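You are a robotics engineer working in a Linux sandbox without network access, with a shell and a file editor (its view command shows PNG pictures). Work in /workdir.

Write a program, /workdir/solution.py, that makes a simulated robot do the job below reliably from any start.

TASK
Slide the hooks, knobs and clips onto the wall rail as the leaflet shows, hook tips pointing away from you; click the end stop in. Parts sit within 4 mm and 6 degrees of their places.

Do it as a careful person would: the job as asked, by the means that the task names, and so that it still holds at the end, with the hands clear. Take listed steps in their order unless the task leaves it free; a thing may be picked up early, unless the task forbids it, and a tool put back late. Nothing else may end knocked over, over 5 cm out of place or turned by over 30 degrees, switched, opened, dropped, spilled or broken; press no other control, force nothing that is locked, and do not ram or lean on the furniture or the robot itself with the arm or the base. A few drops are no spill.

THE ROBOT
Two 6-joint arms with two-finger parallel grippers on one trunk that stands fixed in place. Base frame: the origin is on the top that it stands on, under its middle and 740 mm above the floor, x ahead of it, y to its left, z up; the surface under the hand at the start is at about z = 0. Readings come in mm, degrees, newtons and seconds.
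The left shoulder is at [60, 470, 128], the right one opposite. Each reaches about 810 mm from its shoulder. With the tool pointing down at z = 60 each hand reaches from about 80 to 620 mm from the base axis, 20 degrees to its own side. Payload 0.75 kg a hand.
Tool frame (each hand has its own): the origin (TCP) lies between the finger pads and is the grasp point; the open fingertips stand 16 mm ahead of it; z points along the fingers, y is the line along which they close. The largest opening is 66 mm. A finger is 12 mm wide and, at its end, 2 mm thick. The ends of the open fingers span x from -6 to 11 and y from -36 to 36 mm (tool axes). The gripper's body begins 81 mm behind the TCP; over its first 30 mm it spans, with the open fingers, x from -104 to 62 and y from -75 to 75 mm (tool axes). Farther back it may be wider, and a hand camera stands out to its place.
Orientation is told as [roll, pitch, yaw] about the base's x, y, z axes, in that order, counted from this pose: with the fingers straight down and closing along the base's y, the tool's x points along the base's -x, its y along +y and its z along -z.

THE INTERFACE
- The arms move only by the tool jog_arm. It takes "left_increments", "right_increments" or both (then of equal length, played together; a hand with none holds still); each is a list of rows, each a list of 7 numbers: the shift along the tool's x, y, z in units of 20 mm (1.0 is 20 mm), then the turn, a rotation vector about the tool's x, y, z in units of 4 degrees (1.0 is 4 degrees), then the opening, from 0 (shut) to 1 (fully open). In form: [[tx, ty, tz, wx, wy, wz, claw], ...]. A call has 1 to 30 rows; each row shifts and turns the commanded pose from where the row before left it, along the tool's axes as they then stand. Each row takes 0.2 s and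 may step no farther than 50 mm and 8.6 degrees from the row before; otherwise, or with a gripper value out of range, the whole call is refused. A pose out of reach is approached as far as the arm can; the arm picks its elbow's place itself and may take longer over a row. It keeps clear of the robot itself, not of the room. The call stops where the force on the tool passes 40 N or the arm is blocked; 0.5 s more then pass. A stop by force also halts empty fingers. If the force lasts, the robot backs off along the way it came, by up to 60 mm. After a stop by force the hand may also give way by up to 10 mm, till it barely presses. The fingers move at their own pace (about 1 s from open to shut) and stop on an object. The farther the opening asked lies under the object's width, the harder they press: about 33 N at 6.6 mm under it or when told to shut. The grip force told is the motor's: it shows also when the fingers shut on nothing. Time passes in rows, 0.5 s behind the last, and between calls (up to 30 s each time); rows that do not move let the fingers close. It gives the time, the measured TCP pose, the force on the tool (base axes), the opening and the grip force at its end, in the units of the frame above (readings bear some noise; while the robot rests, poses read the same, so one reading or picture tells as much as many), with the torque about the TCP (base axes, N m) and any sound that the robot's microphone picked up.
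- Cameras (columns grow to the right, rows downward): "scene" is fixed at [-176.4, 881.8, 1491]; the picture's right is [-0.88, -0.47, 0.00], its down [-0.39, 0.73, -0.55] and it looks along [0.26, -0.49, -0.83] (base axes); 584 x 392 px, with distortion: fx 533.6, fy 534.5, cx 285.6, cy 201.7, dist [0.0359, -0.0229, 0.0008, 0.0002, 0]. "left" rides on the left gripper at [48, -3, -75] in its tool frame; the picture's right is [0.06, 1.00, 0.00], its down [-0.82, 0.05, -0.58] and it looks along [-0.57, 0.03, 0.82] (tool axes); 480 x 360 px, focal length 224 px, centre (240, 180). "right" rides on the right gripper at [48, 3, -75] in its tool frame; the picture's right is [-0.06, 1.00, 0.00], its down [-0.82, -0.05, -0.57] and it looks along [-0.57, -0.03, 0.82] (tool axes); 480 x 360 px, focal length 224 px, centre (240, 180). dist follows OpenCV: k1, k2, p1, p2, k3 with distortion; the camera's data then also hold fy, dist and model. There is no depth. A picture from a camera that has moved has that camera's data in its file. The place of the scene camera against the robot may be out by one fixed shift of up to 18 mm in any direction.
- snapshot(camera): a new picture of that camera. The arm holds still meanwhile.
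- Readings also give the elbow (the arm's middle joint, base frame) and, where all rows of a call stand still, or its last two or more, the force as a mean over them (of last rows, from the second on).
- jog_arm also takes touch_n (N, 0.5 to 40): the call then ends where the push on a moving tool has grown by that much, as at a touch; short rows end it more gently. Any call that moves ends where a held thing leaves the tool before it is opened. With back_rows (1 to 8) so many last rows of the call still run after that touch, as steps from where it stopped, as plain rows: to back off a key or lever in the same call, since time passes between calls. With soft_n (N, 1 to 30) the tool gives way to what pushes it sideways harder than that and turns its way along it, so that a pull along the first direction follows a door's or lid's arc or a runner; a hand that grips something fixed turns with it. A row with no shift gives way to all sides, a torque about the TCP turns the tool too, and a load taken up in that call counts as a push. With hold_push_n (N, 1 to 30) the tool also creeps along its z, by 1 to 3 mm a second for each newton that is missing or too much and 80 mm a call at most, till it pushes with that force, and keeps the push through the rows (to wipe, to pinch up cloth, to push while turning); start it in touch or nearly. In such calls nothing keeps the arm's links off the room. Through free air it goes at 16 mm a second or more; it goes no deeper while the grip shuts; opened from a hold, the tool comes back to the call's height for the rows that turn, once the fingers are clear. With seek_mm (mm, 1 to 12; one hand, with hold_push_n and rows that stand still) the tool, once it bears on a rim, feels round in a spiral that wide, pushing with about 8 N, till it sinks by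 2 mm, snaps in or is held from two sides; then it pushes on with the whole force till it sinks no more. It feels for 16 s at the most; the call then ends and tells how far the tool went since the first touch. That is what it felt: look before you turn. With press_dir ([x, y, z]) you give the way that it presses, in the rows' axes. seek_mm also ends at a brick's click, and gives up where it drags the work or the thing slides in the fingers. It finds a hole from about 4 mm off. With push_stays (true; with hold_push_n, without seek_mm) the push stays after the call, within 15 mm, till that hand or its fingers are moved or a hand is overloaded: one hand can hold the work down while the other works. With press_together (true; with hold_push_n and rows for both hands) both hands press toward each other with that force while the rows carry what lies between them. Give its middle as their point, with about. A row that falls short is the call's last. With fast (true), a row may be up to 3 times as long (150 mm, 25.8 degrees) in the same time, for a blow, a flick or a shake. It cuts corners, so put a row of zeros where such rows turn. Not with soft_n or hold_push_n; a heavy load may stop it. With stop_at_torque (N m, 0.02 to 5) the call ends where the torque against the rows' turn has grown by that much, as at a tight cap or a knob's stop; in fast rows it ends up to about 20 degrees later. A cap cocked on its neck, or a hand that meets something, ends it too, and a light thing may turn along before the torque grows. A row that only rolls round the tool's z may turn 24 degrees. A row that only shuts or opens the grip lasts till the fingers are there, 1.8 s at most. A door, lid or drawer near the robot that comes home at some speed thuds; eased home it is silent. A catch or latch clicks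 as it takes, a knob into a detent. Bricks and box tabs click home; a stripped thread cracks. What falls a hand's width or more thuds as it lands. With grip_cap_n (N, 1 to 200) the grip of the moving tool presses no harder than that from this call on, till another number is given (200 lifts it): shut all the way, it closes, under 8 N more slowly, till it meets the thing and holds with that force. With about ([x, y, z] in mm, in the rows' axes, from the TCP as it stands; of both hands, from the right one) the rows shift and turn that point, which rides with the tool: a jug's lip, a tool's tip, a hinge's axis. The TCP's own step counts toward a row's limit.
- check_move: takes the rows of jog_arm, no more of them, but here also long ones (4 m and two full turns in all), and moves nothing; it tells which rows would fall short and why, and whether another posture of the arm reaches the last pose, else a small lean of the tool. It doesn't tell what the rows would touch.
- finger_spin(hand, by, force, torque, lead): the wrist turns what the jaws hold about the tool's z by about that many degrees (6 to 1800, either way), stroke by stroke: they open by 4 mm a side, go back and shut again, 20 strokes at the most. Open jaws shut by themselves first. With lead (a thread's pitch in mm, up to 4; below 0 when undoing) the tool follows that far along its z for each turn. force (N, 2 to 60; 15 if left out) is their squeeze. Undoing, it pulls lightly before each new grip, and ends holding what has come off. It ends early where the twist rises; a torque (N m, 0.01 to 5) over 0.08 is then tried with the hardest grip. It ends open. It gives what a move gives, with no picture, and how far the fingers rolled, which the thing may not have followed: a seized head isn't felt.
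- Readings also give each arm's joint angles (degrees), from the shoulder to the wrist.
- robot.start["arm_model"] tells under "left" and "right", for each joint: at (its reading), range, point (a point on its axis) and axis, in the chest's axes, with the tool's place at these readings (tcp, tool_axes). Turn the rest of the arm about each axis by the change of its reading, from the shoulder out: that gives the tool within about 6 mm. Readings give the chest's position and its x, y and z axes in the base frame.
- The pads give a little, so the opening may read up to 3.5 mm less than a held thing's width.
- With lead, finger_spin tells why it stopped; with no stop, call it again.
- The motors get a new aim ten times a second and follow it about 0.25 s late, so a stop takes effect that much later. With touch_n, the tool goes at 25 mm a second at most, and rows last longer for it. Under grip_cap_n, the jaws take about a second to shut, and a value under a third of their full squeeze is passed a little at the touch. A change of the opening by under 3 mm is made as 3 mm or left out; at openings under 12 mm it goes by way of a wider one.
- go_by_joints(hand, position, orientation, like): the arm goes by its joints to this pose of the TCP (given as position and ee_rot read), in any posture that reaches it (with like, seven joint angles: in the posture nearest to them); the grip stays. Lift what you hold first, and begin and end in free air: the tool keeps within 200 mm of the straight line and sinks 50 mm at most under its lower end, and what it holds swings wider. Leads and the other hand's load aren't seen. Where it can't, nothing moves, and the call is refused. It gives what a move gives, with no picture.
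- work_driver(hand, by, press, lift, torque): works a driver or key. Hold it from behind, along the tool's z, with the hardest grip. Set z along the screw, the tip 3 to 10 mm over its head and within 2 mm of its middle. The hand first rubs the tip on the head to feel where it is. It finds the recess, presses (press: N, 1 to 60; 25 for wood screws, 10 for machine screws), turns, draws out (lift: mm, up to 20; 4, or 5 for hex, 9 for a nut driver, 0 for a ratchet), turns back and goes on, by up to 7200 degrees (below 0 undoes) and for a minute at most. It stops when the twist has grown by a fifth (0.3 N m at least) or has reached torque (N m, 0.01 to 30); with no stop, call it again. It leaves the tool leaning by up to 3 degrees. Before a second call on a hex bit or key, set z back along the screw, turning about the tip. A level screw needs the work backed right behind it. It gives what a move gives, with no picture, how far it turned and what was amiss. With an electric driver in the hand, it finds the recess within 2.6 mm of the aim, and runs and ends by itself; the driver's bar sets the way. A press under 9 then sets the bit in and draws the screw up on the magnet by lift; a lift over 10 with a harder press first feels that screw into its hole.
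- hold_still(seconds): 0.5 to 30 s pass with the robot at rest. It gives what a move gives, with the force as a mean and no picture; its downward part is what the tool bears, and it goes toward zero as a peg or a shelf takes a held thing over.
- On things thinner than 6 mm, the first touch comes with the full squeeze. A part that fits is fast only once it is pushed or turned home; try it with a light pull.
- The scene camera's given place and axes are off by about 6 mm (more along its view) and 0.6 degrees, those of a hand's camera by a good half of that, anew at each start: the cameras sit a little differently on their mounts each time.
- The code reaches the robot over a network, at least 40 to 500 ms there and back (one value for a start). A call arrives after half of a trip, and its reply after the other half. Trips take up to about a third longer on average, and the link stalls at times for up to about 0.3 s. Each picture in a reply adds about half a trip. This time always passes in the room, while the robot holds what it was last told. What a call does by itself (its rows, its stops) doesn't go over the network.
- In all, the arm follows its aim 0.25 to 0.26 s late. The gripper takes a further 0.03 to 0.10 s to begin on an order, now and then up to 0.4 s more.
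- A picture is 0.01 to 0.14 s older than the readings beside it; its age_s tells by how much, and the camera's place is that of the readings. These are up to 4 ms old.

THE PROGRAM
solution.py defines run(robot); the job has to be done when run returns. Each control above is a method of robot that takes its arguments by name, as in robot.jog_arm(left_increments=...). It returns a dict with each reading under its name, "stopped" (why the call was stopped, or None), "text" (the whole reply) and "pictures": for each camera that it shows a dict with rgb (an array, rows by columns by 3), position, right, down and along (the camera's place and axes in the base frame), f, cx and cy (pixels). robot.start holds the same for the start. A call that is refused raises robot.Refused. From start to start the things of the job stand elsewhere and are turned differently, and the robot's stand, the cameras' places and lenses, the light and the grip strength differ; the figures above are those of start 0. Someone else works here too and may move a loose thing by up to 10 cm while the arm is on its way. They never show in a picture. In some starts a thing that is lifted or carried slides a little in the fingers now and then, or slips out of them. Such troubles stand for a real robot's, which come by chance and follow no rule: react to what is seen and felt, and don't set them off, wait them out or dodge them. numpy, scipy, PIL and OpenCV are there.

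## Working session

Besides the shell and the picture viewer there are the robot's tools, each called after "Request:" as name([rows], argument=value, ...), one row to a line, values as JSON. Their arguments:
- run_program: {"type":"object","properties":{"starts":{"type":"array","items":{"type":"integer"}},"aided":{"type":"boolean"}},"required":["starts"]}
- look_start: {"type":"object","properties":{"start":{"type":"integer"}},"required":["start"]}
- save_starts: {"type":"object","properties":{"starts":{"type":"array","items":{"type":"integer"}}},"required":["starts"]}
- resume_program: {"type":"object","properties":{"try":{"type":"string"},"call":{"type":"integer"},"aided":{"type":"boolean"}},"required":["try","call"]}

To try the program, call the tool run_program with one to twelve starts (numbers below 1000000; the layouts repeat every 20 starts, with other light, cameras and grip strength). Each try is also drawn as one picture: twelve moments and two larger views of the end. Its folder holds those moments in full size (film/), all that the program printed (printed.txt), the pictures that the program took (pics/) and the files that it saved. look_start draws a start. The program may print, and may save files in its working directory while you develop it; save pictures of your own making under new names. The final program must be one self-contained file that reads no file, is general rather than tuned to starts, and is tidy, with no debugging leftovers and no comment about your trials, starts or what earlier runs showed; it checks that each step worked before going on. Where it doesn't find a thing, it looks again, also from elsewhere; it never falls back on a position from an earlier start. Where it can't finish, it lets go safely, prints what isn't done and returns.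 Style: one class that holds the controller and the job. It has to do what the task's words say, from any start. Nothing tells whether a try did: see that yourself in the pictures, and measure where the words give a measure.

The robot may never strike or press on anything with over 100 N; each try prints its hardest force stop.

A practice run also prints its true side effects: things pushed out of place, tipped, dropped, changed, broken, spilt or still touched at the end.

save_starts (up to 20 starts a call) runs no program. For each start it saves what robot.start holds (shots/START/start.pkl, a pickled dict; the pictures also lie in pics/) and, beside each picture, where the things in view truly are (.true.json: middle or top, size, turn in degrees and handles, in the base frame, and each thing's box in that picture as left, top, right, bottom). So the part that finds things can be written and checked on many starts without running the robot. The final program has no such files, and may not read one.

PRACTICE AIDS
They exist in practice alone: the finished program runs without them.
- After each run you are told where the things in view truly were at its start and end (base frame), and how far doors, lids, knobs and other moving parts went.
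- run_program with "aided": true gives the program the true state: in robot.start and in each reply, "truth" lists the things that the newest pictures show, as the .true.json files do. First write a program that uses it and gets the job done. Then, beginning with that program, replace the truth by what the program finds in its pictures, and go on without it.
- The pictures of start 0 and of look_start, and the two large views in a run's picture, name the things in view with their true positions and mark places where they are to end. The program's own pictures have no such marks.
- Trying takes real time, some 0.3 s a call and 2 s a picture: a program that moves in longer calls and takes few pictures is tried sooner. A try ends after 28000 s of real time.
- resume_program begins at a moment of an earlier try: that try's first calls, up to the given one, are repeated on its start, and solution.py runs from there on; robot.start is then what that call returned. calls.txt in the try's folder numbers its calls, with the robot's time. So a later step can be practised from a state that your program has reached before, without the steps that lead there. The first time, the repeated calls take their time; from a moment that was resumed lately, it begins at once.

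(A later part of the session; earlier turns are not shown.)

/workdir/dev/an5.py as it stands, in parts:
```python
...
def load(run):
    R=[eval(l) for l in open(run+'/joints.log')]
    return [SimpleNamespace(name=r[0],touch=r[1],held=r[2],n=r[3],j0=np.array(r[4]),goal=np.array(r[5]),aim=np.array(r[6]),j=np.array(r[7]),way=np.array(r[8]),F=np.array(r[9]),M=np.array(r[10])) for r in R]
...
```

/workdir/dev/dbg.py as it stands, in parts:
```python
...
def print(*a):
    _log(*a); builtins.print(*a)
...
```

```bash
cd /workdir && sed -n 420,800p dev/job.py
```

```text
            points, normals = outline(view, silhouettes(view, solids, to_camera), 8 if inside == "wood" else 3.5)
            pixels = np.round(project(view, points)).astype(int)
            shown = ((pixels > 3) & (pixels < size - 4)).all(1)
            shown[shown] = view.cover[pixels[shown, 1], pixels[shown, 0]] >= thing.depth - .5
            _, y, z = transform(inv(to_camera), points).T
            trusted = np.full(len(points), True)
            if thing is view.fingers:
                trusted = z > -16
            elif thing.threaded:
                trusted = (z > 12) | (y > 1 - LENGTH[thing.kind] / 2)   # the near face mirrors the rail
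            shown &= trusted
            total += trusted.sum()
            if shown.any():
                pieces.append((points[shown], normals[shown], inside, outside))
        thing.shown = sum(len(piece[0]) for piece in pieces) / max(total, 1)
        return pieces

    def calibration_twists(self, view, thing):
        """How the thing moves before the camera with each number of the calibration."""
        arm, mount = view.arm, self.camera_mount(view.arm)
        result = np.zeros((6, len(self.state)))
        result[:, arm.mount] = -twists(np.eye(4))
        if not thing.holder:
            jig_to_camera = inv(self.hand(arm) @ mount)
            base_to_camera = twists(jig_to_camera @ inv(self.jig_in_base())) @ inv(twists(np.eye(4)))
            result[:, :6] = twists(jig_to_camera)
            result[:, arm.offsets] = -base_to_camera @ forward(arm, arm.joints + self.state[arm.offsets])[1]
            result[:, arm.wobble] = -twists(inv(mount))
        return result

    def fit(self, view, things, calibrate=True, rounds=6):
        """Moves the things, and the calibration if asked, till their outlines lie on the picture's edges."""
        count = len(self.state)
        spread = block_diag(self.spread if calibrate else 1e-9 * np.eye(count), *[thing.spread for thing in things])
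        prior, moved, first_spans = inv(spread), np.zeros(len(spread)), {}
        own = [slice(count + 6 * k, count + 6 * k + 6) for k in range(len(things))]
        for step in range(rounds):
            information, pull = prior.copy(), -prior @ moved
            for k, thing in enumerate(things):
                motion = np.zeros((6, len(spread)))
                motion[:, :count] = self.calibration_twists(view, thing)
                motion[:, own[k]] = twists(self.to_camera(view, thing))
                hits = thing.tried = 0
                for points, normals, inside, outside in self.visible_outline(view, thing):
                    slopes = view.focal * np.c_[normals, -(normals * points[:, :2]).sum(1) / points[:, 2]] / points[:, 2:]
                    slopes = np.c_[slopes, np.cross(points, slopes)] @ motion
                    if (k, inside) not in first_spans:
                        doubt = np.sqrt(np.mean(((slopes @ spread) * slopes).sum(1)))
                        first_spans[k, inside] = np.clip(3 * doubt, 5, 36)
                    span = 2 * (first_spans[k, inside] / 2) ** max(1 - step / (rounds - 2), 0)
                    offsets, found = find_edges(view, inside, outside, project(view, points), normals, span)
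                    scale = max(1, span / 3)
                    weights = .3 * found / (scale ** 2 + 2 * offsets ** 2)
                    information += slopes.T @ (slopes * weights[:, None])
                    pull += slopes.T @ (weights * offsets)
                    hits += (found & (abs(offsets) < 1.3)).sum()
                    thing.tried += len(points)
                thing.match = hits / max(thing.tried, 1)
            change = np.linalg.solve(information, pull)
            moved += change
            self.state = self.state + change[:count]
            for thing, columns in zip(things, own):
                thing.pose = thing.pose @ from_step(change[columns])
        spread = inv(information)
        if calibrate:
            self.spread = spread[:count, :count]
        for thing, columns in zip(things, own):
            thing.spread = spread[columns, columns]

    def look(self, arm):
        """Takes a picture, follows the known things in it, forgets those that are gone and finds new ones."""
        view = self.take_picture(arm)
        nearby = [part for part in self.parts if part.holder in (None, arm)
                  and norm(self.to_camera(view, part)[:3, 3]) < 400]
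        self.draw_cover(view, nearby)
        for part in self.parts:
            part.shown = part.match = 0
        for part in nearby:
            self.visible_outline(view, part)
        nearby = [part for part in nearby if part.shown > .3 or part.holder]
        for part in nearby:
            drift = (.3, 2, .3, .5, .3, .3) if part.threaded else (.3, 2, 2, 3, .5, .5) if part.holder \
                else (1, 1, .05, .05, .05, 1)
            part.spread = part.spread + np.diag(np.square(drift))
        self.rail.spread = self.rail.spread + np.diag(np.square((.7, .1, 0, 0, 0, .2))) * (1 if arm.strained else .05)
        self.fit(view, [self.jig, self.rail] + nearby + ([] if arm.held else [view.fingers]))
        if self.rail.tried > 60 and max(self.rail.match, self.jig.match) < .3 and not any(
                part.threaded and not part.holder and part.match > .6 for part in nearby):
            self.jig_found = False
            raise RuntimeError("the rail isn't where it was")
        for part in nearby:
            if not part.holder and not among(part, self.mounted):
                self.reconsider(view, part)
        self.discover(view)
        for part in self.parts:
            self.pin(part)
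        return view

    def reconsider(self, view, part):
        """Tries other poses for a part that fits badly, and forgets it if it is gone."""
        if part.match < (.45 if part.threaded else .8) and part.shown > .8:
            spots = [part.pose[:3, 3] + (0, shift, 0) for shift in ((0, -15, 15) if part.threaded else (0,))]
            other = max((self.best_pose(view, part.kind, spot, part.depth) for spot in spots), key=lambda fit: fit.match)
            if other.match > max(part.match + .1, .55 if part.threaded else .7):
                part.pose, part.spread, part.match = other.pose, other.spread, other.match
        if part.match < .5 and part.shown > .45:
            colour = view.masks[part.outlines[0][1]][view.cover == np.float32(part.depth)]
            plain_view = part.depth < 200 and not part.threaded         # else glare may spoil the outline
            if plain_view or colour.sum() <= .1 * colour.size:
                self.parts = [other for other in self.parts if other is not part]

    def pin(self, part):
        """A part that has the track in its slot can only move along the rail."""
        if part.kind != "stop" and not part.holder and self.on_landing(part):
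            part.threaded |= self.on_rail(part)[1] + LENGTH[part.kind] / 2 > TRACK_START + 5
        if part.threaded:
            place = self.rail_place(self.on_rail(part)[1])
            part.pose = inv(self.hand(part.holder)) @ place if part.holder else place

    def ground_point(self, view, pixel, height):
        camera = self.hand(view.arm) @ self.camera_mount(view.arm)
        ray = camera[:3, :3] @ np.r_[(pixel - view.centre) / view.focal, 1]
        return camera[:3, 3] + ray * (height - camera[2, 3]) / min(ray[2], -1e-3)

    def discover(self, view):
        """Fits a part to each patch of a part's colour on the board that no known thing explains."""
        eye = (self.hand(view.arm) @ self.camera_mount(view.arm))[:3, 3]
        self.draw_cover(view, [part for part in self.parts if part.holder in (None, view.arm)])
        for kind in LENGTH:
            patches = (view.masks[OUTLINES[kind][0][1]] * np.isinf(view.cover)).astype(np.uint8)
            patches = cv2.morphologyEx(patches, cv2.MORPH_OPEN, np.ones((3, 3), np.uint8))
            _, _, stats, middles = cv2.connectedComponentsWithStats(patches)
            for area, middle in zip(stats[1:, cv2.CC_STAT_AREA], middles[1:]):
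                spot = self.ground_point(view, middle, 18)
                distance = norm(spot - eye)
                if distance > 380 or not 350 < area * (distance / view.focal) ** 2 < 9000 \
                        or (spot[:2] < BOARD_LOW - 10).any() or (spot[:2] > BOARD_HIGH + 10).any():
                    continue
                part = self.best_pose(view, kind, spot, distance)
                if part.match > .7 and part.shown > .6 \
                        and all(norm((self.place_of(other) - part.pose)[:2, 3]) > 25 for other in self.parts):
                    self.parts.append(part)

    def best_pose(self, view, kind, spot, distance):
        trials = []
        for turn in (0, 35, -35, 70, -70) + ((105, -105, 140, -140, 180) if kind == "hook" else ()):
            part = new_thing(kind, pose((*spot[:2], 0), (0, 0, turn)), (8, 8, .3, .3, .3, 20))
            if abs(spot[0]) < 25 and 0 < spot[1] < TRACK_END:
                part.pose[2, 3] = PLATE_TOP
            part.depth = distance
            self.fit(view, [part], calibrate=False, rounds=8)
            trials.append(part)
            if part.match > .85:
                break
        part = max(trials, key=lambda trial: trial.match - abs(heading(trial.pose)) / 2000)
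        part.spread = part.spread + np.diag(np.square((2, 2, 0, 0, 0, 3)))
        return part

    def rail_guesses(self, view):
        """Poses of the jig in the base frame at which a plan of the rail's open end suits the picture."""
        cell, (rows, columns) = 2.5, np.mgrid[:320, :320]
        to_camera = inv(forward(view.arm, view.arm.joints + self.state[view.arm.offsets])[0] @ self.camera_mount(view.arm))
        ground = np.c_[cell * columns.ravel(), cell * rows.ravel() - 450, np.full(rows.size, BOARD_THICKNESS + 6)]
        points = transform(to_camera, ground)
        pixels = project(view, np.c_[points[:, :2], np.maximum(points[:, 2], 1)]).reshape(320, 320, 2).astype(np.float32)
        white, wood = [cv2.remap(view.masks[name], pixels, None, cv2.INTER_LINEAR) for name in ("white", "wood")]
        guesses = []
        for turn in range(-45, 46, 5):
            x, y, _ = transform(pose(turn=(0, 0, -turn)), np.dstack(
                [*np.mgrid[-60:61, -60:61][::-1] * cell, np.zeros((121, 121))])).transpose(2, 0, 1)
            strip = (abs(x) < 17) & (y > 0) & (y < 140)
            around = (abs(x) < 45) & (y > -45) & (y < 140) & ~strip
            score = cv2.filter2D(white, -1, strip / strip.sum() - around / around.sum()) \
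                + cv2.filter2D(wood, -1, around / around.sum() - strip / strip.sum())
            _, best, _, (column, row) = cv2.minMaxLoc(score)
            guesses.append((best, pose((cell * column, cell * row - 450, BOARD_THICKNESS), (0, 0, turn))))
        return [guess for score, guess in sorted(guesses, key=lambda pair: -pair[0])[:3] if score > 1]

    def register(self, arm, find_jig):
        """An arm's first sight of the jig, tried from several guesses. Tells whether one of them fits."""
        view = self.take_picture(arm)
        before = (self.first_jig, self.state, self.spread)
        if find_jig:
            guesses = [(jig, 0, 0) for jig in self.rail_guesses(view) + [self.first_jig]]
        else:
            guesses = [(self.first_jig, forearm, wrist) for wrist in (0, -6, 6) for forearm in (0, -3, 3)]
        for self.first_jig, forearm, wrist in guesses:
            self.state = self.state.copy()
            self.state[arm.offsets] += (0, 0, 0, forearm, 0, wrist)
            marks = [new_thing("rail", self.rail.pose, (.5, .5, .01, .01, .01, .1))] \
                + [copy(part) for part in self.parts if part.threaded]
            self.draw_cover(view, marks[1:])
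            self.fit(view, [self.jig, view.fingers] + marks, rounds=12)
            tried, hits = np.sum([(mark.tried, mark.tried * mark.match) for mark in marks], 0)
            if tried > 90 and hits > .7 * tried and self.jig.match > .3 and view.fingers.match > .6:
                return True
            self.first_jig, self.state, self.spread = before
        return False

    # ---- Moving ---------------------------------------------------------------------------------

    def send(self, arm, rows):
        for first in range(0, len(rows), 30):
            self.reading = self.robot.jog_arm(**{arm.name + "_increments": rows[first:first + 30]})
            self.listen(arm, self.reading)
            arm.joints = self.read_joints(arm)
            if self.reading["stopped"] or "out of reach" in self.reading["text"]:
                arm.command, arm.aim, arm.way = self.read_pose(arm.name), arm.joints, np.zeros(6)
                raise RuntimeError(f"the {arm.name} arm was stopped: {self.reading['stopped'] or 'out of reach'}")

    def follow(self, arm, path, touching=False):
        """Leads the joints through these postures, aiming ahead of each joint by what friction holds back."""
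        rows, previous, old_way = [], arm.joints, arm.way
        arm.lag = arm.usual_lag + (arm.lag - arm.usual_lag) * np.exp(-(norm(path[-1] - previous) / 30) ** 2)
        for joints in path:
            arm.way = np.where(abs(joints - previous) > .02, np.sign(joints - previous), arm.way)
            previous, arm.aim = joints, joints + arm.lag + arm.friction * arm.way
            target = forward(arm, arm.aim)[0]
            whole = to_step(inv(arm.command) @ target)
            for remaining in range(int(max(norm(whole[:3]) / 45, norm(whole[3:]) / 8)) + 1, 0, -1):
                step = to_step(inv(arm.command) @ target) / remaining
                arm.command = arm.command @ from_step(step)
                rows.append([*(step / (20, 20, 20, 4, 4, 4)).tolist(), arm.opening / FULL_OPENING])
        self.send(arm, rows + 3 * [[0.] * 6 + [arm.opening / FULL_OPENING]])
        if touching or self.push(arm) > CONTACT_FORCE:
            arm.strained = 2
            return
        shortfall = np.clip((path[-1] - arm.joints) * arm.way, -1, 1)
        arm.friction = np.clip(arm.friction + .05 * shortfall * (arm.way * old_way < 0), FRICTION / 2, FRICTION * 2)
        arm.lag = np.clip(arm.aim - arm.joints - arm.friction * arm.way, -3, 3)
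        arm.usual_lag = arm.usual_lag + .1 * (arm.lag - arm.usual_lag)

    def push(self, arm):
        """How hard the tool bears down."""
        return self.reading[arm.name + "_force"][2]

    def move(self, arm, goal, pace=35, touching=False):
        """Takes the tool to the goal in a straight line, at this many mm a row."""
        end = self.posture(arm, goal)
        if end is None:
            raise RuntimeError(f"a place is out of the {arm.name} arm's reach")
        first, last = forward(arm, arm.joints)[0], forward(arm, end)[0]
        count = int(max(norm((last - first)[:3, 3]) / pace, abs(end - arm.joints).max() / 7)) + 1
        path = []
        for share in np.arange(1, count + 1) / count:
            joints = arm.joints + share * (end - arm.joints)
            frame = forward(arm, joints)[0]
            frame[:3, 3] = (first + share * (last - first))[:3, 3]
            path.append(inverse(arm, frame, joints)[0])
        self.follow(arm, path, touching)

    def tip_error(self, arm, goal):
        return transform(goal, FINGERTIP) - transform(self.hand(arm), FINGERTIP)

    def nudge(self, arm, goal, touching=False):
        """A small correction. The wrist moves in jerks, so the big joints make up for it where they can."""
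        end = self.posture(arm, goal)
        if end is None:
            raise RuntimeError(f"a place is out of the {arm.name} arm's reach")
        change = end - arm.joints
        frame, columns = forward(arm, arm.joints)
        slopes = columns[:3] + np.cross(columns[3:].T, transform(frame, FINGERTIP)).T
        wanted = slopes @ change
        change[3:] *= abs(change[3:]) > .7
        change[:3] = np.linalg.solve(slopes[:, :3], wanted - slopes[:, 3:] @ change[3:])
        least = np.where(change * arm.way < 0, (.5, 1.5, .8, 0, 0, 0), .25)
        change *= abs(change) * norm(slopes, axis=0) >= np.r_[least[:3], 0, 0, 0]
        self.follow(arm, [arm.joints + change], touching)

    def settle(self, arm, goal, within):
        """Corrects the hand till the fingertips are within these distances (x, y, z) of the goal."""
        for _ in range(8):
            error, turn = self.tip_error(arm, goal), norm(to_step(inv(goal) @ self.hand(arm))[3:])
            if ((abs(error) < within).all() and turn < 1.5) or (error[2] < 0 and self.push(arm) > CONTACT_FORCE):
                break
            self.nudge(arm, goal)

    def relax(self, arm):
        """Aims at where the arm is, so that it presses on nothing."""
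        arm.way = np.zeros(6)
        self.follow(arm, [arm.joints], touching=True)

    def set_opening(self, arm, opening):
        arm.opening = opening
        self.send(arm, [[0.] * 6 + [opening / FULL_OPENING]])

    def tip_height(self, arm):
        return transform(self.hand(arm), FINGERTIP)[2]

    def rise(self, arm):
        """Lifts the hand above everything on the board, drawing it in where its reach ends."""
        lift = CLEAR_HEIGHT - self.tip_height(arm)
        if lift > 8:
            inward = (transform(inv(self.jig_in_base()), arm.points[1]) - self.hand(arm)[:3, 3])[:2]
            goals = [pose((*(pull * inward / norm(inward)), lift)) @ self.hand(arm) for pull in (0, 10, 25, 50)]
            self.move(arm, min(goals, key=lambda goal: self.posture(arm, goal) is None), pace=15)

    def make_room(self, arm, goal):
        other = self.left if arm is self.right else self.right
        if norm((self.hand(other) - goal)[:2, 3]) < 330:
            self.park(other)

    def travel(self, arm, goal):
        """Moves above everything on the board."""
        self.make_room(arm, goal)
        self.rise(arm)
        self.move(arm, goal)

    def park(self, arm):
        self.rise(arm)
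        side = 1 if arm is self.left else -1
        self.move(arm, inv(self.jig_in_base()) @ hand_over((340, side * 370, 220)))

    # ---- Handling -------------------------------------------------------------------------------

    def on_landing(self, part):
        """Whether the part stands on the rail's plate, lined up with the track."""
        x, y, z, _, _, turn = self.on_rail(part)
        return abs(x) < 4 and 0 < y < TRACK_END and abs(z - PLATE_TOP) < 2.5 and abs((turn + 90) % 180 - 90) < 10

    def clearance(self, part, grip):
        """How near the open fingers come to anything else on their way down to this grip."""
        opening = opening_for(part.kind, grip)
        finger = np.vstack([finger_section(opening, up, 7) for up in range(0, 68, 4)])
        points, gaps = transform(part.pose @ grip, np.vstack(both_fingers(finger))), []
        for other in [self.jig, self.rail] * (not self.on_landing(part)) + self.parts:
            if other is not part:
                local = transform(inv(other.pose), points)
                for solid in other.outlines[0][0]:
                    beyond = np.maximum((solid.min(0) - local) * (1, 1, 0), local - solid.max(0))
                    gaps.append(norm(np.maximum(beyond, 0), axis=1).min())
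        return min(gaps, default=np.inf)

    def choose_grip(self, arm, part, place, turns=(0, 180), margin=0):
        """A tool pose in the part's axes that clears the neighbours and is reached both there and at the place."""
        height = GRIP_HEIGHT + 2 * part.threaded
        for turn, shift, tilt in product(turns, (0, -6, 6), (0,) * (part.kind == "stop") + TILTS[arm.name]):
            grip = pose(turn=(0, 0, turn)) @ hand_over((0, shift + tilt / 4, height), tilt)
            if self.clearance(part, grip) >= margin and all(
                    self.posture(arm, pose((0, 0, lift)) @ where @ grip) is not None
                    for where in (part.pose, place) for lift in (CLEAR_HEIGHT, 0)):
                return grip
        return None

    def pick(self, arm, part, grip):
        """Comes down on the part, looking on the way, and grips it across its base."""
        arm.opening, planned = opening_for(part.kind, grip), part.pose
        self.travel(arm, pose((0, 0, CLEAR_HEIGHT)) @ part.pose @ grip)
        for height, within in ((CLEAR_HEIGHT, None), (55, (3, 3, 6)), (20, (2, 2, 4)), (5, (1.2, 2, 2))):
            if within:
                goal = pose((0, 0, height)) @ part.pose @ grip
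                self.move(arm, goal, pace=12)
                self.settle(arm, goal, within)
                if self.tip_error(arm, goal)[2] < -9:
                    raise RuntimeError(f"the fingers meet something over the {part.kind}")
            self.look(arm)
            if not among(part, self.parts) or part.match < .4 or norm(to_step(inv(planned) @ part.pose)) > 8:
                raise RuntimeError(f"the {part.kind} isn't where it was")
        self.settle(arm, part.pose @ grip, (2, 3, 1.5))
        error = self.tip_error(arm, part.pose @ grip)
        if (abs(error) > (4, 6, 3.5)).any():
            raise RuntimeError(f"the fingers don't get down beside the {part.kind}")
        arm.grip = pose(-(error @ part.pose[:3, :3]) * (0, 1, 1)) @ grip
        part.pose, part.holder, arm.held = inv(self.hand(arm)) @ part.pose, arm, part
        self.set_opening(arm, 0)
        self.check_hold(arm)

    def check_hold(self, arm):
        """Makes sure by feel and by sight that the part sits well in the fingers, and updates how it sits."""
        part = arm.held
        if abs(self.reading[arm.name + "_opening"] + 1 - gripped_size(part.kind, arm.grip)) > 3:
            raise RuntimeError(f"the {part.kind} isn't gripped across its base")
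        self.look(arm)
        if part.match < (.6 if arm.aloft else .33) and (part.threaded or not self.find_in_hand(arm)):
            raise RuntimeError(f"the {part.kind} isn't seen in the fingers")
        if arm.aloft and transform(inv(part.pose), FINGERTIP)[2] > HIGHEST_GRIP + 4 * (part.kind == "stop"):
            raise RuntimeError(f"the {part.kind} has slid in the fingers")

    def find_in_hand(self, arm):
        """Searches for the held part all the way down the fingers. Tells whether it is seen."""
        view, part = self.take_picture(arm), arm.held
```

```bash
cd /workdir && sed -n 800,1184p dev/job.py
```

```text
        view, part = self.take_picture(arm), arm.held
        self.draw_cover(view, [part])
        trials = [new_thing(part.kind, part.pose @ pose((0, 0, -slip)), (1.5, 4, 4, 10, 2, 2), arm)
                  for slip in (0, 6, 13, 20)]
        for trial in [part] + trials:
            trial.depth = part.depth
            self.fit(view, [trial], calibrate=False, rounds=8)
        best = max(trials, key=lambda trial: trial.match)
        if best.match > max(part.match + .12, .45):
            part.pose, part.spread, part.match = best.pose, best.spread, best.match
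        return part.match > .45

    def release(self, arm):
        part = arm.held
        self.relax(arm)
        place = self.place_of(part)
        on_plate = abs(place[0, 3]) < 20 and 0 < place[1, 3] < TRACK_END and place[2, 3] > PLATE_TOP / 2
        part.pose = level(place, PLATE_TOP * on_plate)
        part.holder, part.spread = None, np.diag(np.square((2, 2, .3, .3, .3, 2)))
        arm.held, arm.aloft = None, False
        self.set_opening(arm, opening_for(part.kind, arm.grip))

    def holding(self, arm, place):
        """The tool pose that puts the held part at this place."""
        return place @ inv(arm.held.pose)

    def low_route(self, part, goal):
        """The corners of the shortest way on which a low hand clears everything; None if there is none."""
        hand = np.array([42, LENGTH[part.kind] / 2 + 12])
        middles, halves = [(0, 220)], [(50, 135 + LENGTH[part.kind] / 2)]
        for other in self.parts:
            if other is not part:
                middles.append(other.pose[:2, 3])
                halves.append(hand + abs(other.pose[:2, :2]) @ (WIDTH[other.kind] / 2 + 3, LENGTH[other.kind] / 2))
        middles, halves = np.array(middles), np.array(halves)
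        start = self.place_of(part)[:2, 3]
        corners = np.vstack([middles + (halves + 2) * (x, y) for x in (-1, 1) for y in (-1, 1)]
                            + [start + 35 * np.eye(2), start - 35 * np.eye(2)])
        corners = corners[((corners > BOARD_LOW + 20) & (corners < BOARD_HIGH - 20)).all(1)
                          & (abs(corners[:, None] - middles) > halves).any(2).all(1)]
        nodes = np.vstack([start, goal[:2, 3], corners])
        lines = nodes[:, None, None] + np.linspace(0, 1, 60)[:, None] * (nodes[None] - nodes[:, None])[:, :, None]
        offsets = abs(lines[..., None, :] - middles)
        leaving = (np.diff(offsets, axis=2) > -1e-6).all((2, 4))        # a start or goal may lie close to something
        blocked = ((offsets < halves).all(-1).any(2) & ~leaving & ~leaving.transpose(1, 0, 2)).any(2)
        _, before = dijkstra(np.where(blocked, 0, norm(nodes[None] - nodes[:, None], axis=2) + 20), indices=1,
                             return_predecessors=True)
        route, node = [], before[0]
        while node > 1:
            route.append(nodes[node])
            node = before[node]
        return route if node == 1 else None

    def stops_to(self, arm, place):
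        """The held part's poses on the way to above this place: low where the way is free, else over the top."""
        start = self.place_of(arm.held)
        route = self.low_route(arm.held, place)
        stops = [start] + [pose((*corner, 0), (0, 0, heading(place))) for corner in route or []]
        stops = [level(stop, CARRY_HEIGHT) for stop in stops]
        if route is None or any(self.posture(arm, self.holding(arm, stop)) is None for stop in stops):
            stops = [level(start, CLEAR_HEIGHT - 8), level(place, CLEAR_HEIGHT - 8)]
        return stops + [level(place, CARRY_HEIGHT)]

    def carry(self, arm, place):
        """Lifts the held part and brings it over this place."""
        self.make_room(arm, place)
        arm.aloft = True
        for stop in self.stops_to(arm, place):
            goal = self.holding(arm, stop)
            self.move(arm, goal, pace=18)
            self.settle(arm, goal, (4, 4, 4))
            self.check_hold(arm)

    def touch_down(self, arm, place):
        arm.aloft, arm.grip = False, inv(arm.held.pose)
        self.nudge(arm, pose((0, 0, -3)) @ place @ arm.grip, touching=True)

    def set_down(self, arm, place):
        for height in (9, 3):
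            self.settle(arm, self.holding(arm, pose((0, 0, height)) @ place), (4, 4, 2))
        self.touch_down(arm, place)
        self.release(arm)
        self.rise(arm)

    def free_spots(self, part, near=(0, 0)):
        """Places on the board that lie well away from the rail and the other parts, the nearest first."""
        spots = [pose((x, y, 0)) for x in (-115, -100, -85, 85, 100) for y in range(-150, 500, 15)]
        return sorted((spot for spot in spots if all((abs(other.pose - spot)[:2, 3] > (82, 62)).any()
                                                     for other in self.parts if other is not part)),
                      key=lambda spot: norm(spot[:2, 3] - near))

    def free_spot(self, arm):
        """The nearest free place for the held part that the arm reaches well."""
        spots = self.free_spots(arm.held, self.place_of(arm.held)[:2, 3])
        return next((spot for spot in spots
                     if self.posture(arm, self.holding(arm, level(spot, CLEAR_HEIGHT))) is not None), spots[0])

    def relay_spot(self, part):
        """A free place that both arms reach well."""
        return min(self.free_spots(part), key=lambda spot: abs(spot[0, 3] + 90) + max(
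            norm((self.jig_in_base() @ spot)[:3, 3] - arm.points[1]) - lead
            for arm, lead in ((self.left, 0), (self.right, 30))))

    def rail_place(self, y, height=0, across=0):
        return self.rail.pose @ pose((across, y, PLATE_TOP + height))

    def land(self, arm, y, within):
        """Lines the held part up over the rail's landing by sight and sets it down there."""
        arm.aloft = True
        for _ in range(3):
            self.move(arm, self.holding(arm, self.rail_place(y, 12)), pace=6)
            self.check_hold(arm)
            self.settle(arm, self.holding(arm, self.rail_place(y, 12)), (2, 2, 3))
            for _ in range(2):
                self.settle(arm, self.holding(arm, self.rail_place(y, 3)), within)
                self.check_hold(arm)
                if (abs(self.tip_error(arm, self.holding(arm, self.rail_place(y, 3)))) < np.multiply(within, 1.3)).all():
                    self.touch_down(arm, self.rail_place(y, across=-GIVE))
                    return
        raise RuntimeError(f"the {arm.held.kind} can't be lined up with the rail")

    def push_along(self, arm, y, pace):
        """Slides the held part along the rail, bearing down a little so that the loose rail stays put."""
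        goal = self.rail_place(y, -3, -GIVE) @ arm.grip
        if y > BEFORE_BLOCKS:
            goal[2, 3] += max(OVER_BLOCKS - transform(goal, FINGERTIP)[2], 0)
        self.move(arm, goal, pace, touching=True)
        self.check_hold(arm)
        return self.on_rail(arm.held)[1]

    def thread(self, arm):
        """Sets the held part on the landing and slides it onto the track."""
        part = arm.held
        touch = TRACK_START - LENGTH[part.kind] / 2
        start = max(touch - 8, TRACK_START / 2 - .5)
        if not self.on_landing(part):
            self.carry(arm, self.rail_place(start))
        for _ in range(4):
            if not arm.aloft:
                self.push_along(arm, start - 2, 4)
            self.land(arm, start, (.8, (touch - start) / 2.2, 1.5))
            if self.push_along(arm, touch + 8, 3) > touch + 2 and self.push_along(arm, touch + 24, 4) > touch + 14:
                part.threaded = True
                return
        raise RuntimeError(f"the {part.kind} doesn't go onto the track")

    def slide(self, arm, home):
        """Slides the held part toward its home, as far as the arm reaches and clears the blocks, and lets go."""
        y = self.on_rail(arm.held)[1]
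        end = home if self.tip_height(arm) > OVER_BLOCKS else min(home, BEFORE_BLOCKS)
        while end > y and self.posture(arm, self.rail_place(end + 4, CLEAR_HEIGHT) @ arm.grip) is None:
            end -= 5
        aim = y
        while aim - 6 < y < end - 14:
            aim = min(y + 35, end - 8)
            y = self.push_along(arm, aim, 8)
        if end == home and y > home - 17 and self.push_along(arm, home + 1.5, 3) < home - 2.5:
            self.push_along(arm, home + 3.5, 3)
        self.release(arm)
        self.rise(arm)
        self.look(arm)

    def seat_stop(self, arm):
        """Sets the held stop down short of its hole and rubs it over that. Tells whether its peg has dropped in."""
        self.land(arm, HOLE_Y - 4.5, (.8, 1.5, 1.5))
        across, along = -GIVE, HOLE_Y
        for depth in (3, 5, 6, 7, 7):
            self.move(arm, self.rail_place(along, -depth, across) @ arm.grip, pace=1.5, touching=True)
            self.check_hold(arm)
            x, y, z = self.on_rail(arm.held)[:3]
            if self.heard_click or (z < PLATE_TOP - 1.6 and abs(y - HOLE_Y) < 2):
                return True
            across = np.clip(across - x - np.sign(x), -5, 5)
            along = np.clip(along + HOLE_Y - .5 - y, HOLE_Y - 3, HOLE_Y + 3)
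        return False

    def press_stop(self, arm):
        """Presses the held stop down harder and harder. Tells whether it has clicked."""
        for depth in range(9, 46, 3):
            self.move(arm, self.rail_place(HOLE_Y, -depth) @ arm.grip, pace=3, touching=True)
            if self.heard_click or self.push(arm) > PRESS_LIMIT:
                break
        return self.heard_click

    # ---- The job --------------------------------------------------------------------------------

    def find_jig(self):
        """Registers the right arm on the rail's open end, then the left arm on the rest of the rail."""
        self.first_jig, self.state[:6] = self.jig_in_base(), 0
        self.spread[:6], self.spread[:, :6] = 0, 0
        self.spread[:6, :6] = np.diag(JIG_DOUBT ** 2)
        self.rail.pose = np.eye(4)
        for arm in (self.left, self.right):
            self.park(arm)
        for x, y, z in ((370, -90, 160), (370, -190, 190), (340, -30, 190), (290, -140, 230), (440, -140, 190)):
            self.move(self.right, inv(self.jig_in_base()) @ hand_over((x, y, z), 5))
            if self.register(self.right, True):
                break
        else:
            raise RuntimeError("the rail isn't found")
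        self.survey(self.right)
        for x, y, z in ((0, 240, 130), (-30, 290, 160), (20, 200, 170), (-60, 200, 120)):
            self.travel(self.left, hand_over((x, y, z)))
            if self.register(self.left, False):
                break
        else:
            raise RuntimeError("the left hand doesn't see the rail")
        self.survey(self.left)
        self.jig_found = True

    def survey(self, arm, shift=(0, 0), height=115):
        """Looks over the arm's end of the board from a few places."""
        spots = {"right": ((0, 40), (60, -60), (60, -170), (-60, -170), (-60, -60)),
                 "left": ((-60, 220), (60, 220), (60, 380), (-60, 380))}[arm.name]
        for spot in spots:
            self.look_from(arm, (*np.add(spot, shift), height))

    def look_from(self, arm, position):
        """Looks with the fingertips at this position. Tells whether the arm reaches it."""
        for tilt in TILTS[arm.name]:
            if self.posture(arm, hand_over(position, tilt)) is not None:
                arm.opening = FULL_OPENING
                self.travel(arm, hand_over(position, tilt))
                self.look(arm)
                return True
        return False

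    def loose(self, kind):
        return [part for part in self.parts if part.kind == kind and not among(part, self.mounted)]

    def find_parts(self, kind):
        """Looks over the board, from ever new places, if a part has gone missing or none of this kind is known."""
        for shift, height in (((0, 0), 115), ((25, 50), 150), ((-25, -40), 180)):
            for arm in (self.right, self.left):
                if len(self.parts) < self.expected_count or not self.loose(kind):
                    self.survey(arm, shift, height)
        self.expected_count = len(self.parts)

    def in_the_way(self, part):
        x, y = part.pose[:2, 3]
        return not part.threaded and abs(x) < 70 and -40 < y < TRACK_END + 45

    def plans(self, part, wanted, margin):
        """Ways to move a part on, with their costs: to the landing if it is wanted there, else to a free place."""
        landing = self.rail_place(HOLE_Y)
        ways = [(0, self.right, (0, 180), landing)] * wanted + [
            (300, self.left, (0, 180), self.relay_spot(part)),
            (2000, self.right, (0, 90, -90), self.free_spots(part, (-90, -30))[0]),
            (2000, self.left, (-90, 90), self.relay_spot(part))]
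        for cost, arm, turns, place in ways:
            grip = self.choose_grip(arm, part, place, turns, margin)
            if grip is not None:
                cost += norm((part.pose - landing)[:2, 3]) + 1000 * (self.low_route(part, place) is None)
                return [SimpleNamespace(cost=cost, arm=arm, part=part, grip=grip, place=place, last=place is landing)]
        return []

    def fetch(self, kind):
        """Gets a part of this kind into the right hand, or does a step toward that. Tells whether it holds one."""
        for parts, margin in product((list(filter(self.in_the_way, self.parts)), self.loose(kind)), (5, 2, .5)):
            plans = [plan for part in parts for plan in self.plans(part, part.kind == kind, margin)]
            if plans:
                break
        else:
            raise RuntimeError(f"no {kind} is found that can be taken")
        plan = min(plans, key=lambda plan: plan.cost)
        self.pick(plan.arm, plan.part, plan.grip)
        if not plan.last:
            self.carry(plan.arm, plan.place)
            self.set_down(plan.arm, plan.place)
            self.look(plan.arm)
        return plan.last

    def home(self, index):
        """Where along the rail the leaflet's part of this number belongs."""
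        return TRACK_END - sum(LENGTH[kind] for kind in ORDER[:index]) - LENGTH[ORDER[index]] / 2

    def advance(self, kind):
        """One step toward having the next part at its place on the rail. Tells whether it is there."""
        self.find_parts(kind)
        home = self.home(len(self.mounted))
        threaded = [part for part in self.loose(kind) if part.threaded]
        if not threaded:
            if self.fetch(kind):
                self.thread(self.right)
                self.slide(self.right, home)
            return False
        part = threaded[0]
        y = self.on_rail(part)[1]
        if part.match < .45:
            if not self.look_from(self.right, (0, y - 10, 90)):
                self.look_from(self.left, (0, y - 10, 90))
            return False
        if y > home - 2.5 - part.regrips:
            self.mounted.append(part)
            return True
        for arm, place in ((self.left, self.rail_place(home + 8)), (self.right, part.pose @ pose((0, 20, 0)))):
            grip = self.choose_grip(arm, part, place)
            if grip is not None:
                self.pick(arm, part, grip)
                part.regrips += 1
                self.slide(arm, home)
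                return False
        raise RuntimeError(f"the {kind} on the rail is out of reach")

    def click_stop(self):
        """One step toward having the end stop clicked in. Tells whether it is."""
        arm = self.right
        self.find_parts("stop")
        if not self.heard_click and self.fetch("stop"):
            self.carry(arm, self.rail_place(HOLE_Y - 12))
            if not any(self.seat_stop(arm) and self.press_stop(arm) for _ in range(3)):
                raise RuntimeError("the end stop doesn't click in")
            self.mounted.append(arm.held)
            self.release(arm)
            self.rise(arm)
            self.look(arm)
        return self.heard_click

    def inspect(self):
        """Looks along the finished rail and names what isn't at its place."""
        for arm, y in ((self.left, 190), (self.right, 60), (self.right, 0)):
            self.look_from(arm, (0, y, 100))
        places = [self.home(index) for index in range(len(ORDER))] + [HOLE_Y]
        faults = [f"the {part.kind} at {y:.0f} mm" for part, y in zip(self.mounted, places)
                  if norm(self.on_rail(part)[:2] - (0, y)) > 4 or abs(self.on_rail(part)[5]) > 6]
        if faults:
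            raise RuntimeError("not at its place: " + ", ".join(faults))

    def let_go(self, arm):
        """Puts down what the hand holds, lifts it clear and looks at what lies there."""
        part = arm.held
        if arm.aloft and self.reading[arm.name + "_opening"] > 5 and self.find_in_hand(arm) \
                and self.place_of(part)[2, 3] > 2:
            place = self.free_spot(arm)
            for stop in self.stops_to(arm, place):
                self.move(arm, self.holding(arm, stop), pace=18)
            self.set_down(arm, place)
        elif part:
            self.release(arm)
        if part or self.tip_height(arm) < CLEAR_HEIGHT - 8:
            self.rise(arm)
            self.look(arm)

    def recover(self):
        for arm in (self.left, self.right):
            for _ in range(3):
                try:
                    self.let_go(arm)
                    break
                except (RuntimeError, self.robot.Refused) as trouble:
                    print("While letting go:", trouble)

    def persist(self, step, *arguments):
        """Repeats a step till it tells that it is done, and clears up after each trouble."""
        for _ in range(14):
            try:
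                if not self.jig_found:
                    self.find_jig()
                if step(*arguments):
                    return
            except (RuntimeError, self.robot.Refused) as trouble:
                print("Trying again:", trouble)
                self.recover()
        raise RuntimeError("it went wrong too often")

    def run(self):
        try:
            for kind in ORDER:
                self.persist(self.advance, kind)
            self.persist(self.click_stop)
            self.inspect()
            print("Done: all parts are on the rail and the end stop has clicked in.")
        except (RuntimeError, self.robot.Refused) as trouble:
            rest = ORDER[len(self.mounted):] + ("end stop",) * (not self.heard_click)
            print(f"Not done, as {trouble}. Still to fit: {', '.join(rest) or 'nothing'}.")
            self.recover()
        for arm in (self.left, self.right):
            try:
                self.park(arm)
            except (RuntimeError, self.robot.Refused) as trouble:
                print("Not parked:", trouble)


def run(robot):
    RailJob(robot).run()
```

```bash
cd /workdir && python - <<'E'
import ast,re,collections
src=open('dev/job.py').read()
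t=ast.parse(src)
names=collections.Counter(re.findall(r'[A-Za-z_]\w*',src))
for n in ast.walk(t):
    if isinstance(n,(ast.FunctionDef,ast.ClassDef)) and names[n.name]<2: print('unused def',n.name)
    if isinstance(n,(ast.Import,ast.ImportFrom)):
        for a in n.names:
            if names[a.asname or a.name]<2: print('unused import',a.name)
    if isinstance(n,ast.Name) and isinstance(n.ctx,ast.Store) and names[n.id]<2: print('unused name',n.id,n.lineno)
    if isinstance(n,ast.keyword) and n.arg and names[n.arg]<2: print('kw once',n.arg,n.lineno)
print(max(len(l) for l in src.splitlines()))
for i,l in enumerate(src.splitlines(),1):
    if len(l)>120: print(i,len(l))
E
python -m pyflakes dev/job.py 2>&1 | head; ls; ls shots | tr '\n' ' '; ls shots/0 shots/0/pics; cat shots/0/pics/*scene*.true.json | head -c 3000
```

```text
unused def __init__
kw once endpoint 100
kw once borderMode 239
kw once default 751
kw once indices 845
kw once return_predecessors 846
kw once returnPoints 206
kw once keepdims 250
kw once seconds 375
kw once dtype 286
123
464 122
522 121
581 123
584 121
916 121
python3.13: No module named pyflakes
dev
m0.png
m1.png
pics
runs
shots
solution.py
start0
z.png
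z1.png
0 1 10 11 12 13 14 15 16 17 18 19 2 20 21 22 23 24 25 26 27 28 29 3 30 31 32 33 34 35 36 37 38 39 4 5 6 7 8 9 shots/0:
pics
start.pkl

shots/0/pics:
000_left.json
000_left.png
000_left.true.json
000_right.json
000_right.png
000_right.true.json
000_scene.json
000_scene.png
000_scene.true.json
{"time_s": 0.0, "things": [{"name": "broom clip", "centre": [455.0, 320.0, 48.0], "size": [44.0, 30.0, 54.0], "yaw": -90.0, "tilt": 0, "foot_top_z": [21.0, 75.0], "box": [185, 238, 201, 259]}, {"name": "sliding hook", "centre": [292.0, -170.0, 47.0], "size": [32.0, 34.0, 53.0], "yaw": -90.0, "tilt": 0, "foot_top_z": [21.0, 74.0], "box": [305, 150, 317, 166]}, {"name": "sliding knob", "centre": [310.0, 395.0, 43.0], "size": [32.0, 30.0, 44.0], "yaw": -90.0, "tilt": 0, "foot_top_z": [21.0, 65.0], "box": [213, 281, 227, 298]}, {"name": "sliding hook", "centre": [387.0, -245.0, 47.0], "size": [32.0, 34.0, 53.0], "yaw": -90.0, "tilt": 0, "foot_top_z": [21.0, 74.0], "box": [291, 127, 302, 142]}, {"name": "broom clip", "centre": [310.0, 320.0, 48.0], "size": [44.0, 30.0, 54.0], "yaw": -90.0, "tilt": 0, "foot_top_z": [21.0, 75.0], "box": [225, 258, 241, 279]}, {"name": "sliding hook", "centre": [387.0, -170.0, 47.0], "size": [32.0, 34.0, 53.0], "yaw": -90.0, "tilt": 0, "foot_top_z": [21.0, 74.0], "box": [281, 140, 293, 156]}, {"name": "sliding knob", "centre": [290.0, -245.0, 43.0], "size": [32.0, 30.0, 44.0], "yaw": -90.0, "tilt": 0, "foot_top_z": [21.0, 65.0], "box": [315, 137, 326, 151]}, {"name": "sliding hook", "centre": [457.0, 395.0, 47.0], "size": [32.0, 34.0, 53.0], "yaw": -90.0, "tilt": 0, "foot_top_z": [21.0, 74.0], "box": [171, 260, 187, 277]}, {"name": "end stop", "centre": [475.0, -207.0, 30.0], "size": [48.0, 40.0, 19.0], "yaw": -90.0, "tilt": 0, "foot_top_z": [21.0, 40.0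]}, {"name": "wall rail", "centre": [375.0, 75.0, 31.0], "size": [340.0, 34.0, 19.0], "yaw": -90.0, "tilt": 0, "foot_top_z": [21.0, 40.0], "box": [237, 165, 284, 229]}, {"name": "hook rail jig board", "centre": [375.0, 75.0, 17.0], "size": [740.0, 310.0, 33.0], "yaw": -90.0, "tilt": 0, "foot_top_z": [0.0, 33.0], "box": [150, 119, 345, 322]}, {"name": "hook rail leaflet", "centre": [648.0, 68.0, 133.0], "size": [420.0, 193.0, 265.0], "yaw": -90.0, "tilt": 0, "foot_top_z": [0.0, 265.0], "box": [118, 74, 243, 230]}]}
```

View /workdir/start0/pics/000_scene.png

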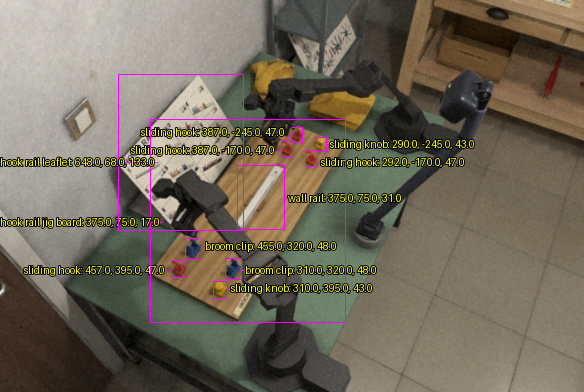

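```bash
cd /workdir && python - <<'E'
import json,cv2,numpy as np
tiles=[]
for s in range(20):
    t=json.load(open(f'shots/{s}/pics/000_scene.true.json'))
    L=[x for x in t['things'] if 'leaflet' in x['name']][0]
    print(s,L['centre'],L['size'],L['yaw'],L.get('box'), sorted((x['name'][-4:],round(x['centre'][0]),round(x['centre'][1]-L['centre'][1])) for x in t['things'] if 'leaf' not in x['name'])[:4])
    im=cv2.imread(f'shots/{s}/pics/000_scene.png')
    b=L['box']; c=im[max(b[1],0):b[3],max(b[0],0):b[2]]
    c=cv2.resize(c,(360,360),interpolation=cv2.INTER_CUBIC)
    cv2.putText(c,str(s),(5,20),0,.7,(0,0,255),2)
    tiles.append(c)
cv2.imwrite('m0.png',np.vstack([np.hstack(tiles[i*5:i*5+5]) for i in range(4)]))
E
ls dev; ls runs | tail -8
```

```text
0 [648.0, 68.0, 133.0] [420.0, 193.0, 265.0] -90.0 [118, 74, 243, 230] [('clip', 310, 252), ('clip', 455, 252), ('hook', 292, -238), ('hook', 387, -313)]
1 [641.0, 128.0, 133.0] [420.0, 193.0, 265.0] -90.0 [322, 101, 432, 239] [('clip', 310, 192), ('clip', 455, 192), ('hook', 292, -298), ('hook', 387, -373)]
2 [640.0, 125.0, 133.0] [420.0, 193.0, 265.0] -90.0 [-19, -3, 238, 250] [('clip', 310, 245), ('clip', 455, 245), ('hook', 292, -245), ('hook', 387, -320)]
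3 [640.0, 25.0, 133.0] [420.0, 193.0, 265.0] -90.0 [347, 51, 508, 261] [('clip', 310, 245), ('clip', 455, 245), ('hook', 292, -245), ('hook', 387, -320)]
4 [640.0, 75.0, 133.0] [420.0, 193.0, 265.0] -90.0 [304, 138, 402, 238] [('clip', 310, 245), ('clip', 455, 245), ('hook', 292, -245), ('hook', 387, -320)]
5 [640.0, 125.0, 133.0] [420.0, 193.0, 265.0] -90.0 [5, 54, 222, 277] [('clip', 310, 245), ('clip', 455, 245), ('hook', 292, -245), ('hook', 387, -320)]
6 [640.0, 25.0, 133.0] [420.0, 193.0, 265.0] -90.0 [56, 53, 221, 260] [('clip', 310, 245), ('clip', 455, 245), ('hook', 292, -245), ('hook', 387, -320)]
7 [640.0, 75.0, 133.0] [420.0, 193.0, 265.0] -90.0 [308, 123, 407, 232] [('clip', 310, 245), ('clip', 455, 245), ('hook', 292, -245), ('hook', 387, -320)]
8 [640.0, 25.0, 133.0] [420.0, 193.0, 265.0] -90.0 [364, 48, 590, 285] [('clip', 310, 245), ('clip', 455, 245), ('hook', 292, -245), ('hook', 387, -320)]
9 [640.0, 75.0, 133.0] [420.0, 193.0, 265.0] -90.0 [50, 61, 224, 261] [('clip', 310, 245), ('clip', 455, 245), ('hook', 292, -245), ('hook', 387, -320)]
10 [640.0, 25.0, 133.0] [420.0, 193.0, 265.0] -90.0 [350, 57, 524, 276] [('clip', 310, 245), ('clip', 455, 245), ('hook', 292, -245), ('hook', 387, -320)]
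11 [640.0, 75.0, 133.0] [420.0, 193.0, 265.0] -90.0 [-16, -3, 233, 245] [('clip', 310, 245), ('clip', 455, 245), ('hook', 292, -245), ('hook', 387, -320)]
12 [640.0, 75.0, 133.0] [420.0, 193.0, 265.0] -90.0 [325, 111, 450, 248] [('clip', 310, 245), ('clip', 455, 245), ('hook', 292, -245), ('hook', 387, -320)]
13 [640.0, 75.0, 133.0] [420.0, 193.0, 265.0] -90.0 [56, 52, 222, 249] [('clip', 310, 245), ('clip', 455, 245), ('hook', 292, -245), ('hook', 387, -320)]
14 [640.0, 75.0, 133.0] [420.0, 193.0, 265.0] -90.0 [285, 142, 382, 241] [('clip', 310, 245), ('clip', 455, 245), ('hirt', 315, -547), ('hirt', 325, -543)]
15 [640.0, 75.0, 133.0] [420.0, 193.0, 265.0] -90.0 [316, 143, 403, 250] [('clip', 310, 245), ('clip', 455, 245), ('hook', 292, -245), ('hook', 387, -320)]
16 [640.0, 75.0, 133.0] [420.0, 193.0, 265.0] -90.0 [330, 102, 443, 254] [('clip', 310, 245), ('clip', 455, 245), ('hook', 292, -245), ('hook', 387, -320)]
17 [640.0, 75.0, 133.0] [420.0, 193.0, 265.0] -90.0 [66, 64, 243, 255] [('clip', 310, 245), ('clip', 455, 245), ('hook', 292, -245), ('hook', 387, -320)]
18 [640.0, 75.0, 133.0] [420.0, 193.0, 265.0] -90.0 [343, 39, 514, 236] [('clip', 310, 245), ('clip', 455, 245), ('hook', 292, -245), ('hook', 387, -320)]
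19 [640.0, 75.0, 133.0] [420.0, 193.0, 265.0] -90.0 [-19, 25, 200, 286] [('clip', 310, 245), ('clip', 455, 245), ('hook', 292, -245), ('hook', 387, -320)]
__pycache__
an1.py
an2.py
an3.py
an4.py
an5.py
an6.py
b1.pk
bundle1.py
colstat.py
dbg.py
ed.py
ekf1.py
ex.py
finger.pk
fitfinger.py
fitparts.py
geo.py
high.py
job.py
job_v1.py
job_v2.py
job_v3.py
job_v4.py
job_v5.py
kin.py
masks.py
mk.sh
part.sh
shapes.py
show.py
slips.py
stats.py
sum.sh
t1.py
t2.py
thr.py
vis.py
x_drop.py
x_seat.py
x_stage.py
zoom.py
023_start44
023_start45
024_start46
024_start47
024_start48
024_start49
024_start50
024_start51
```

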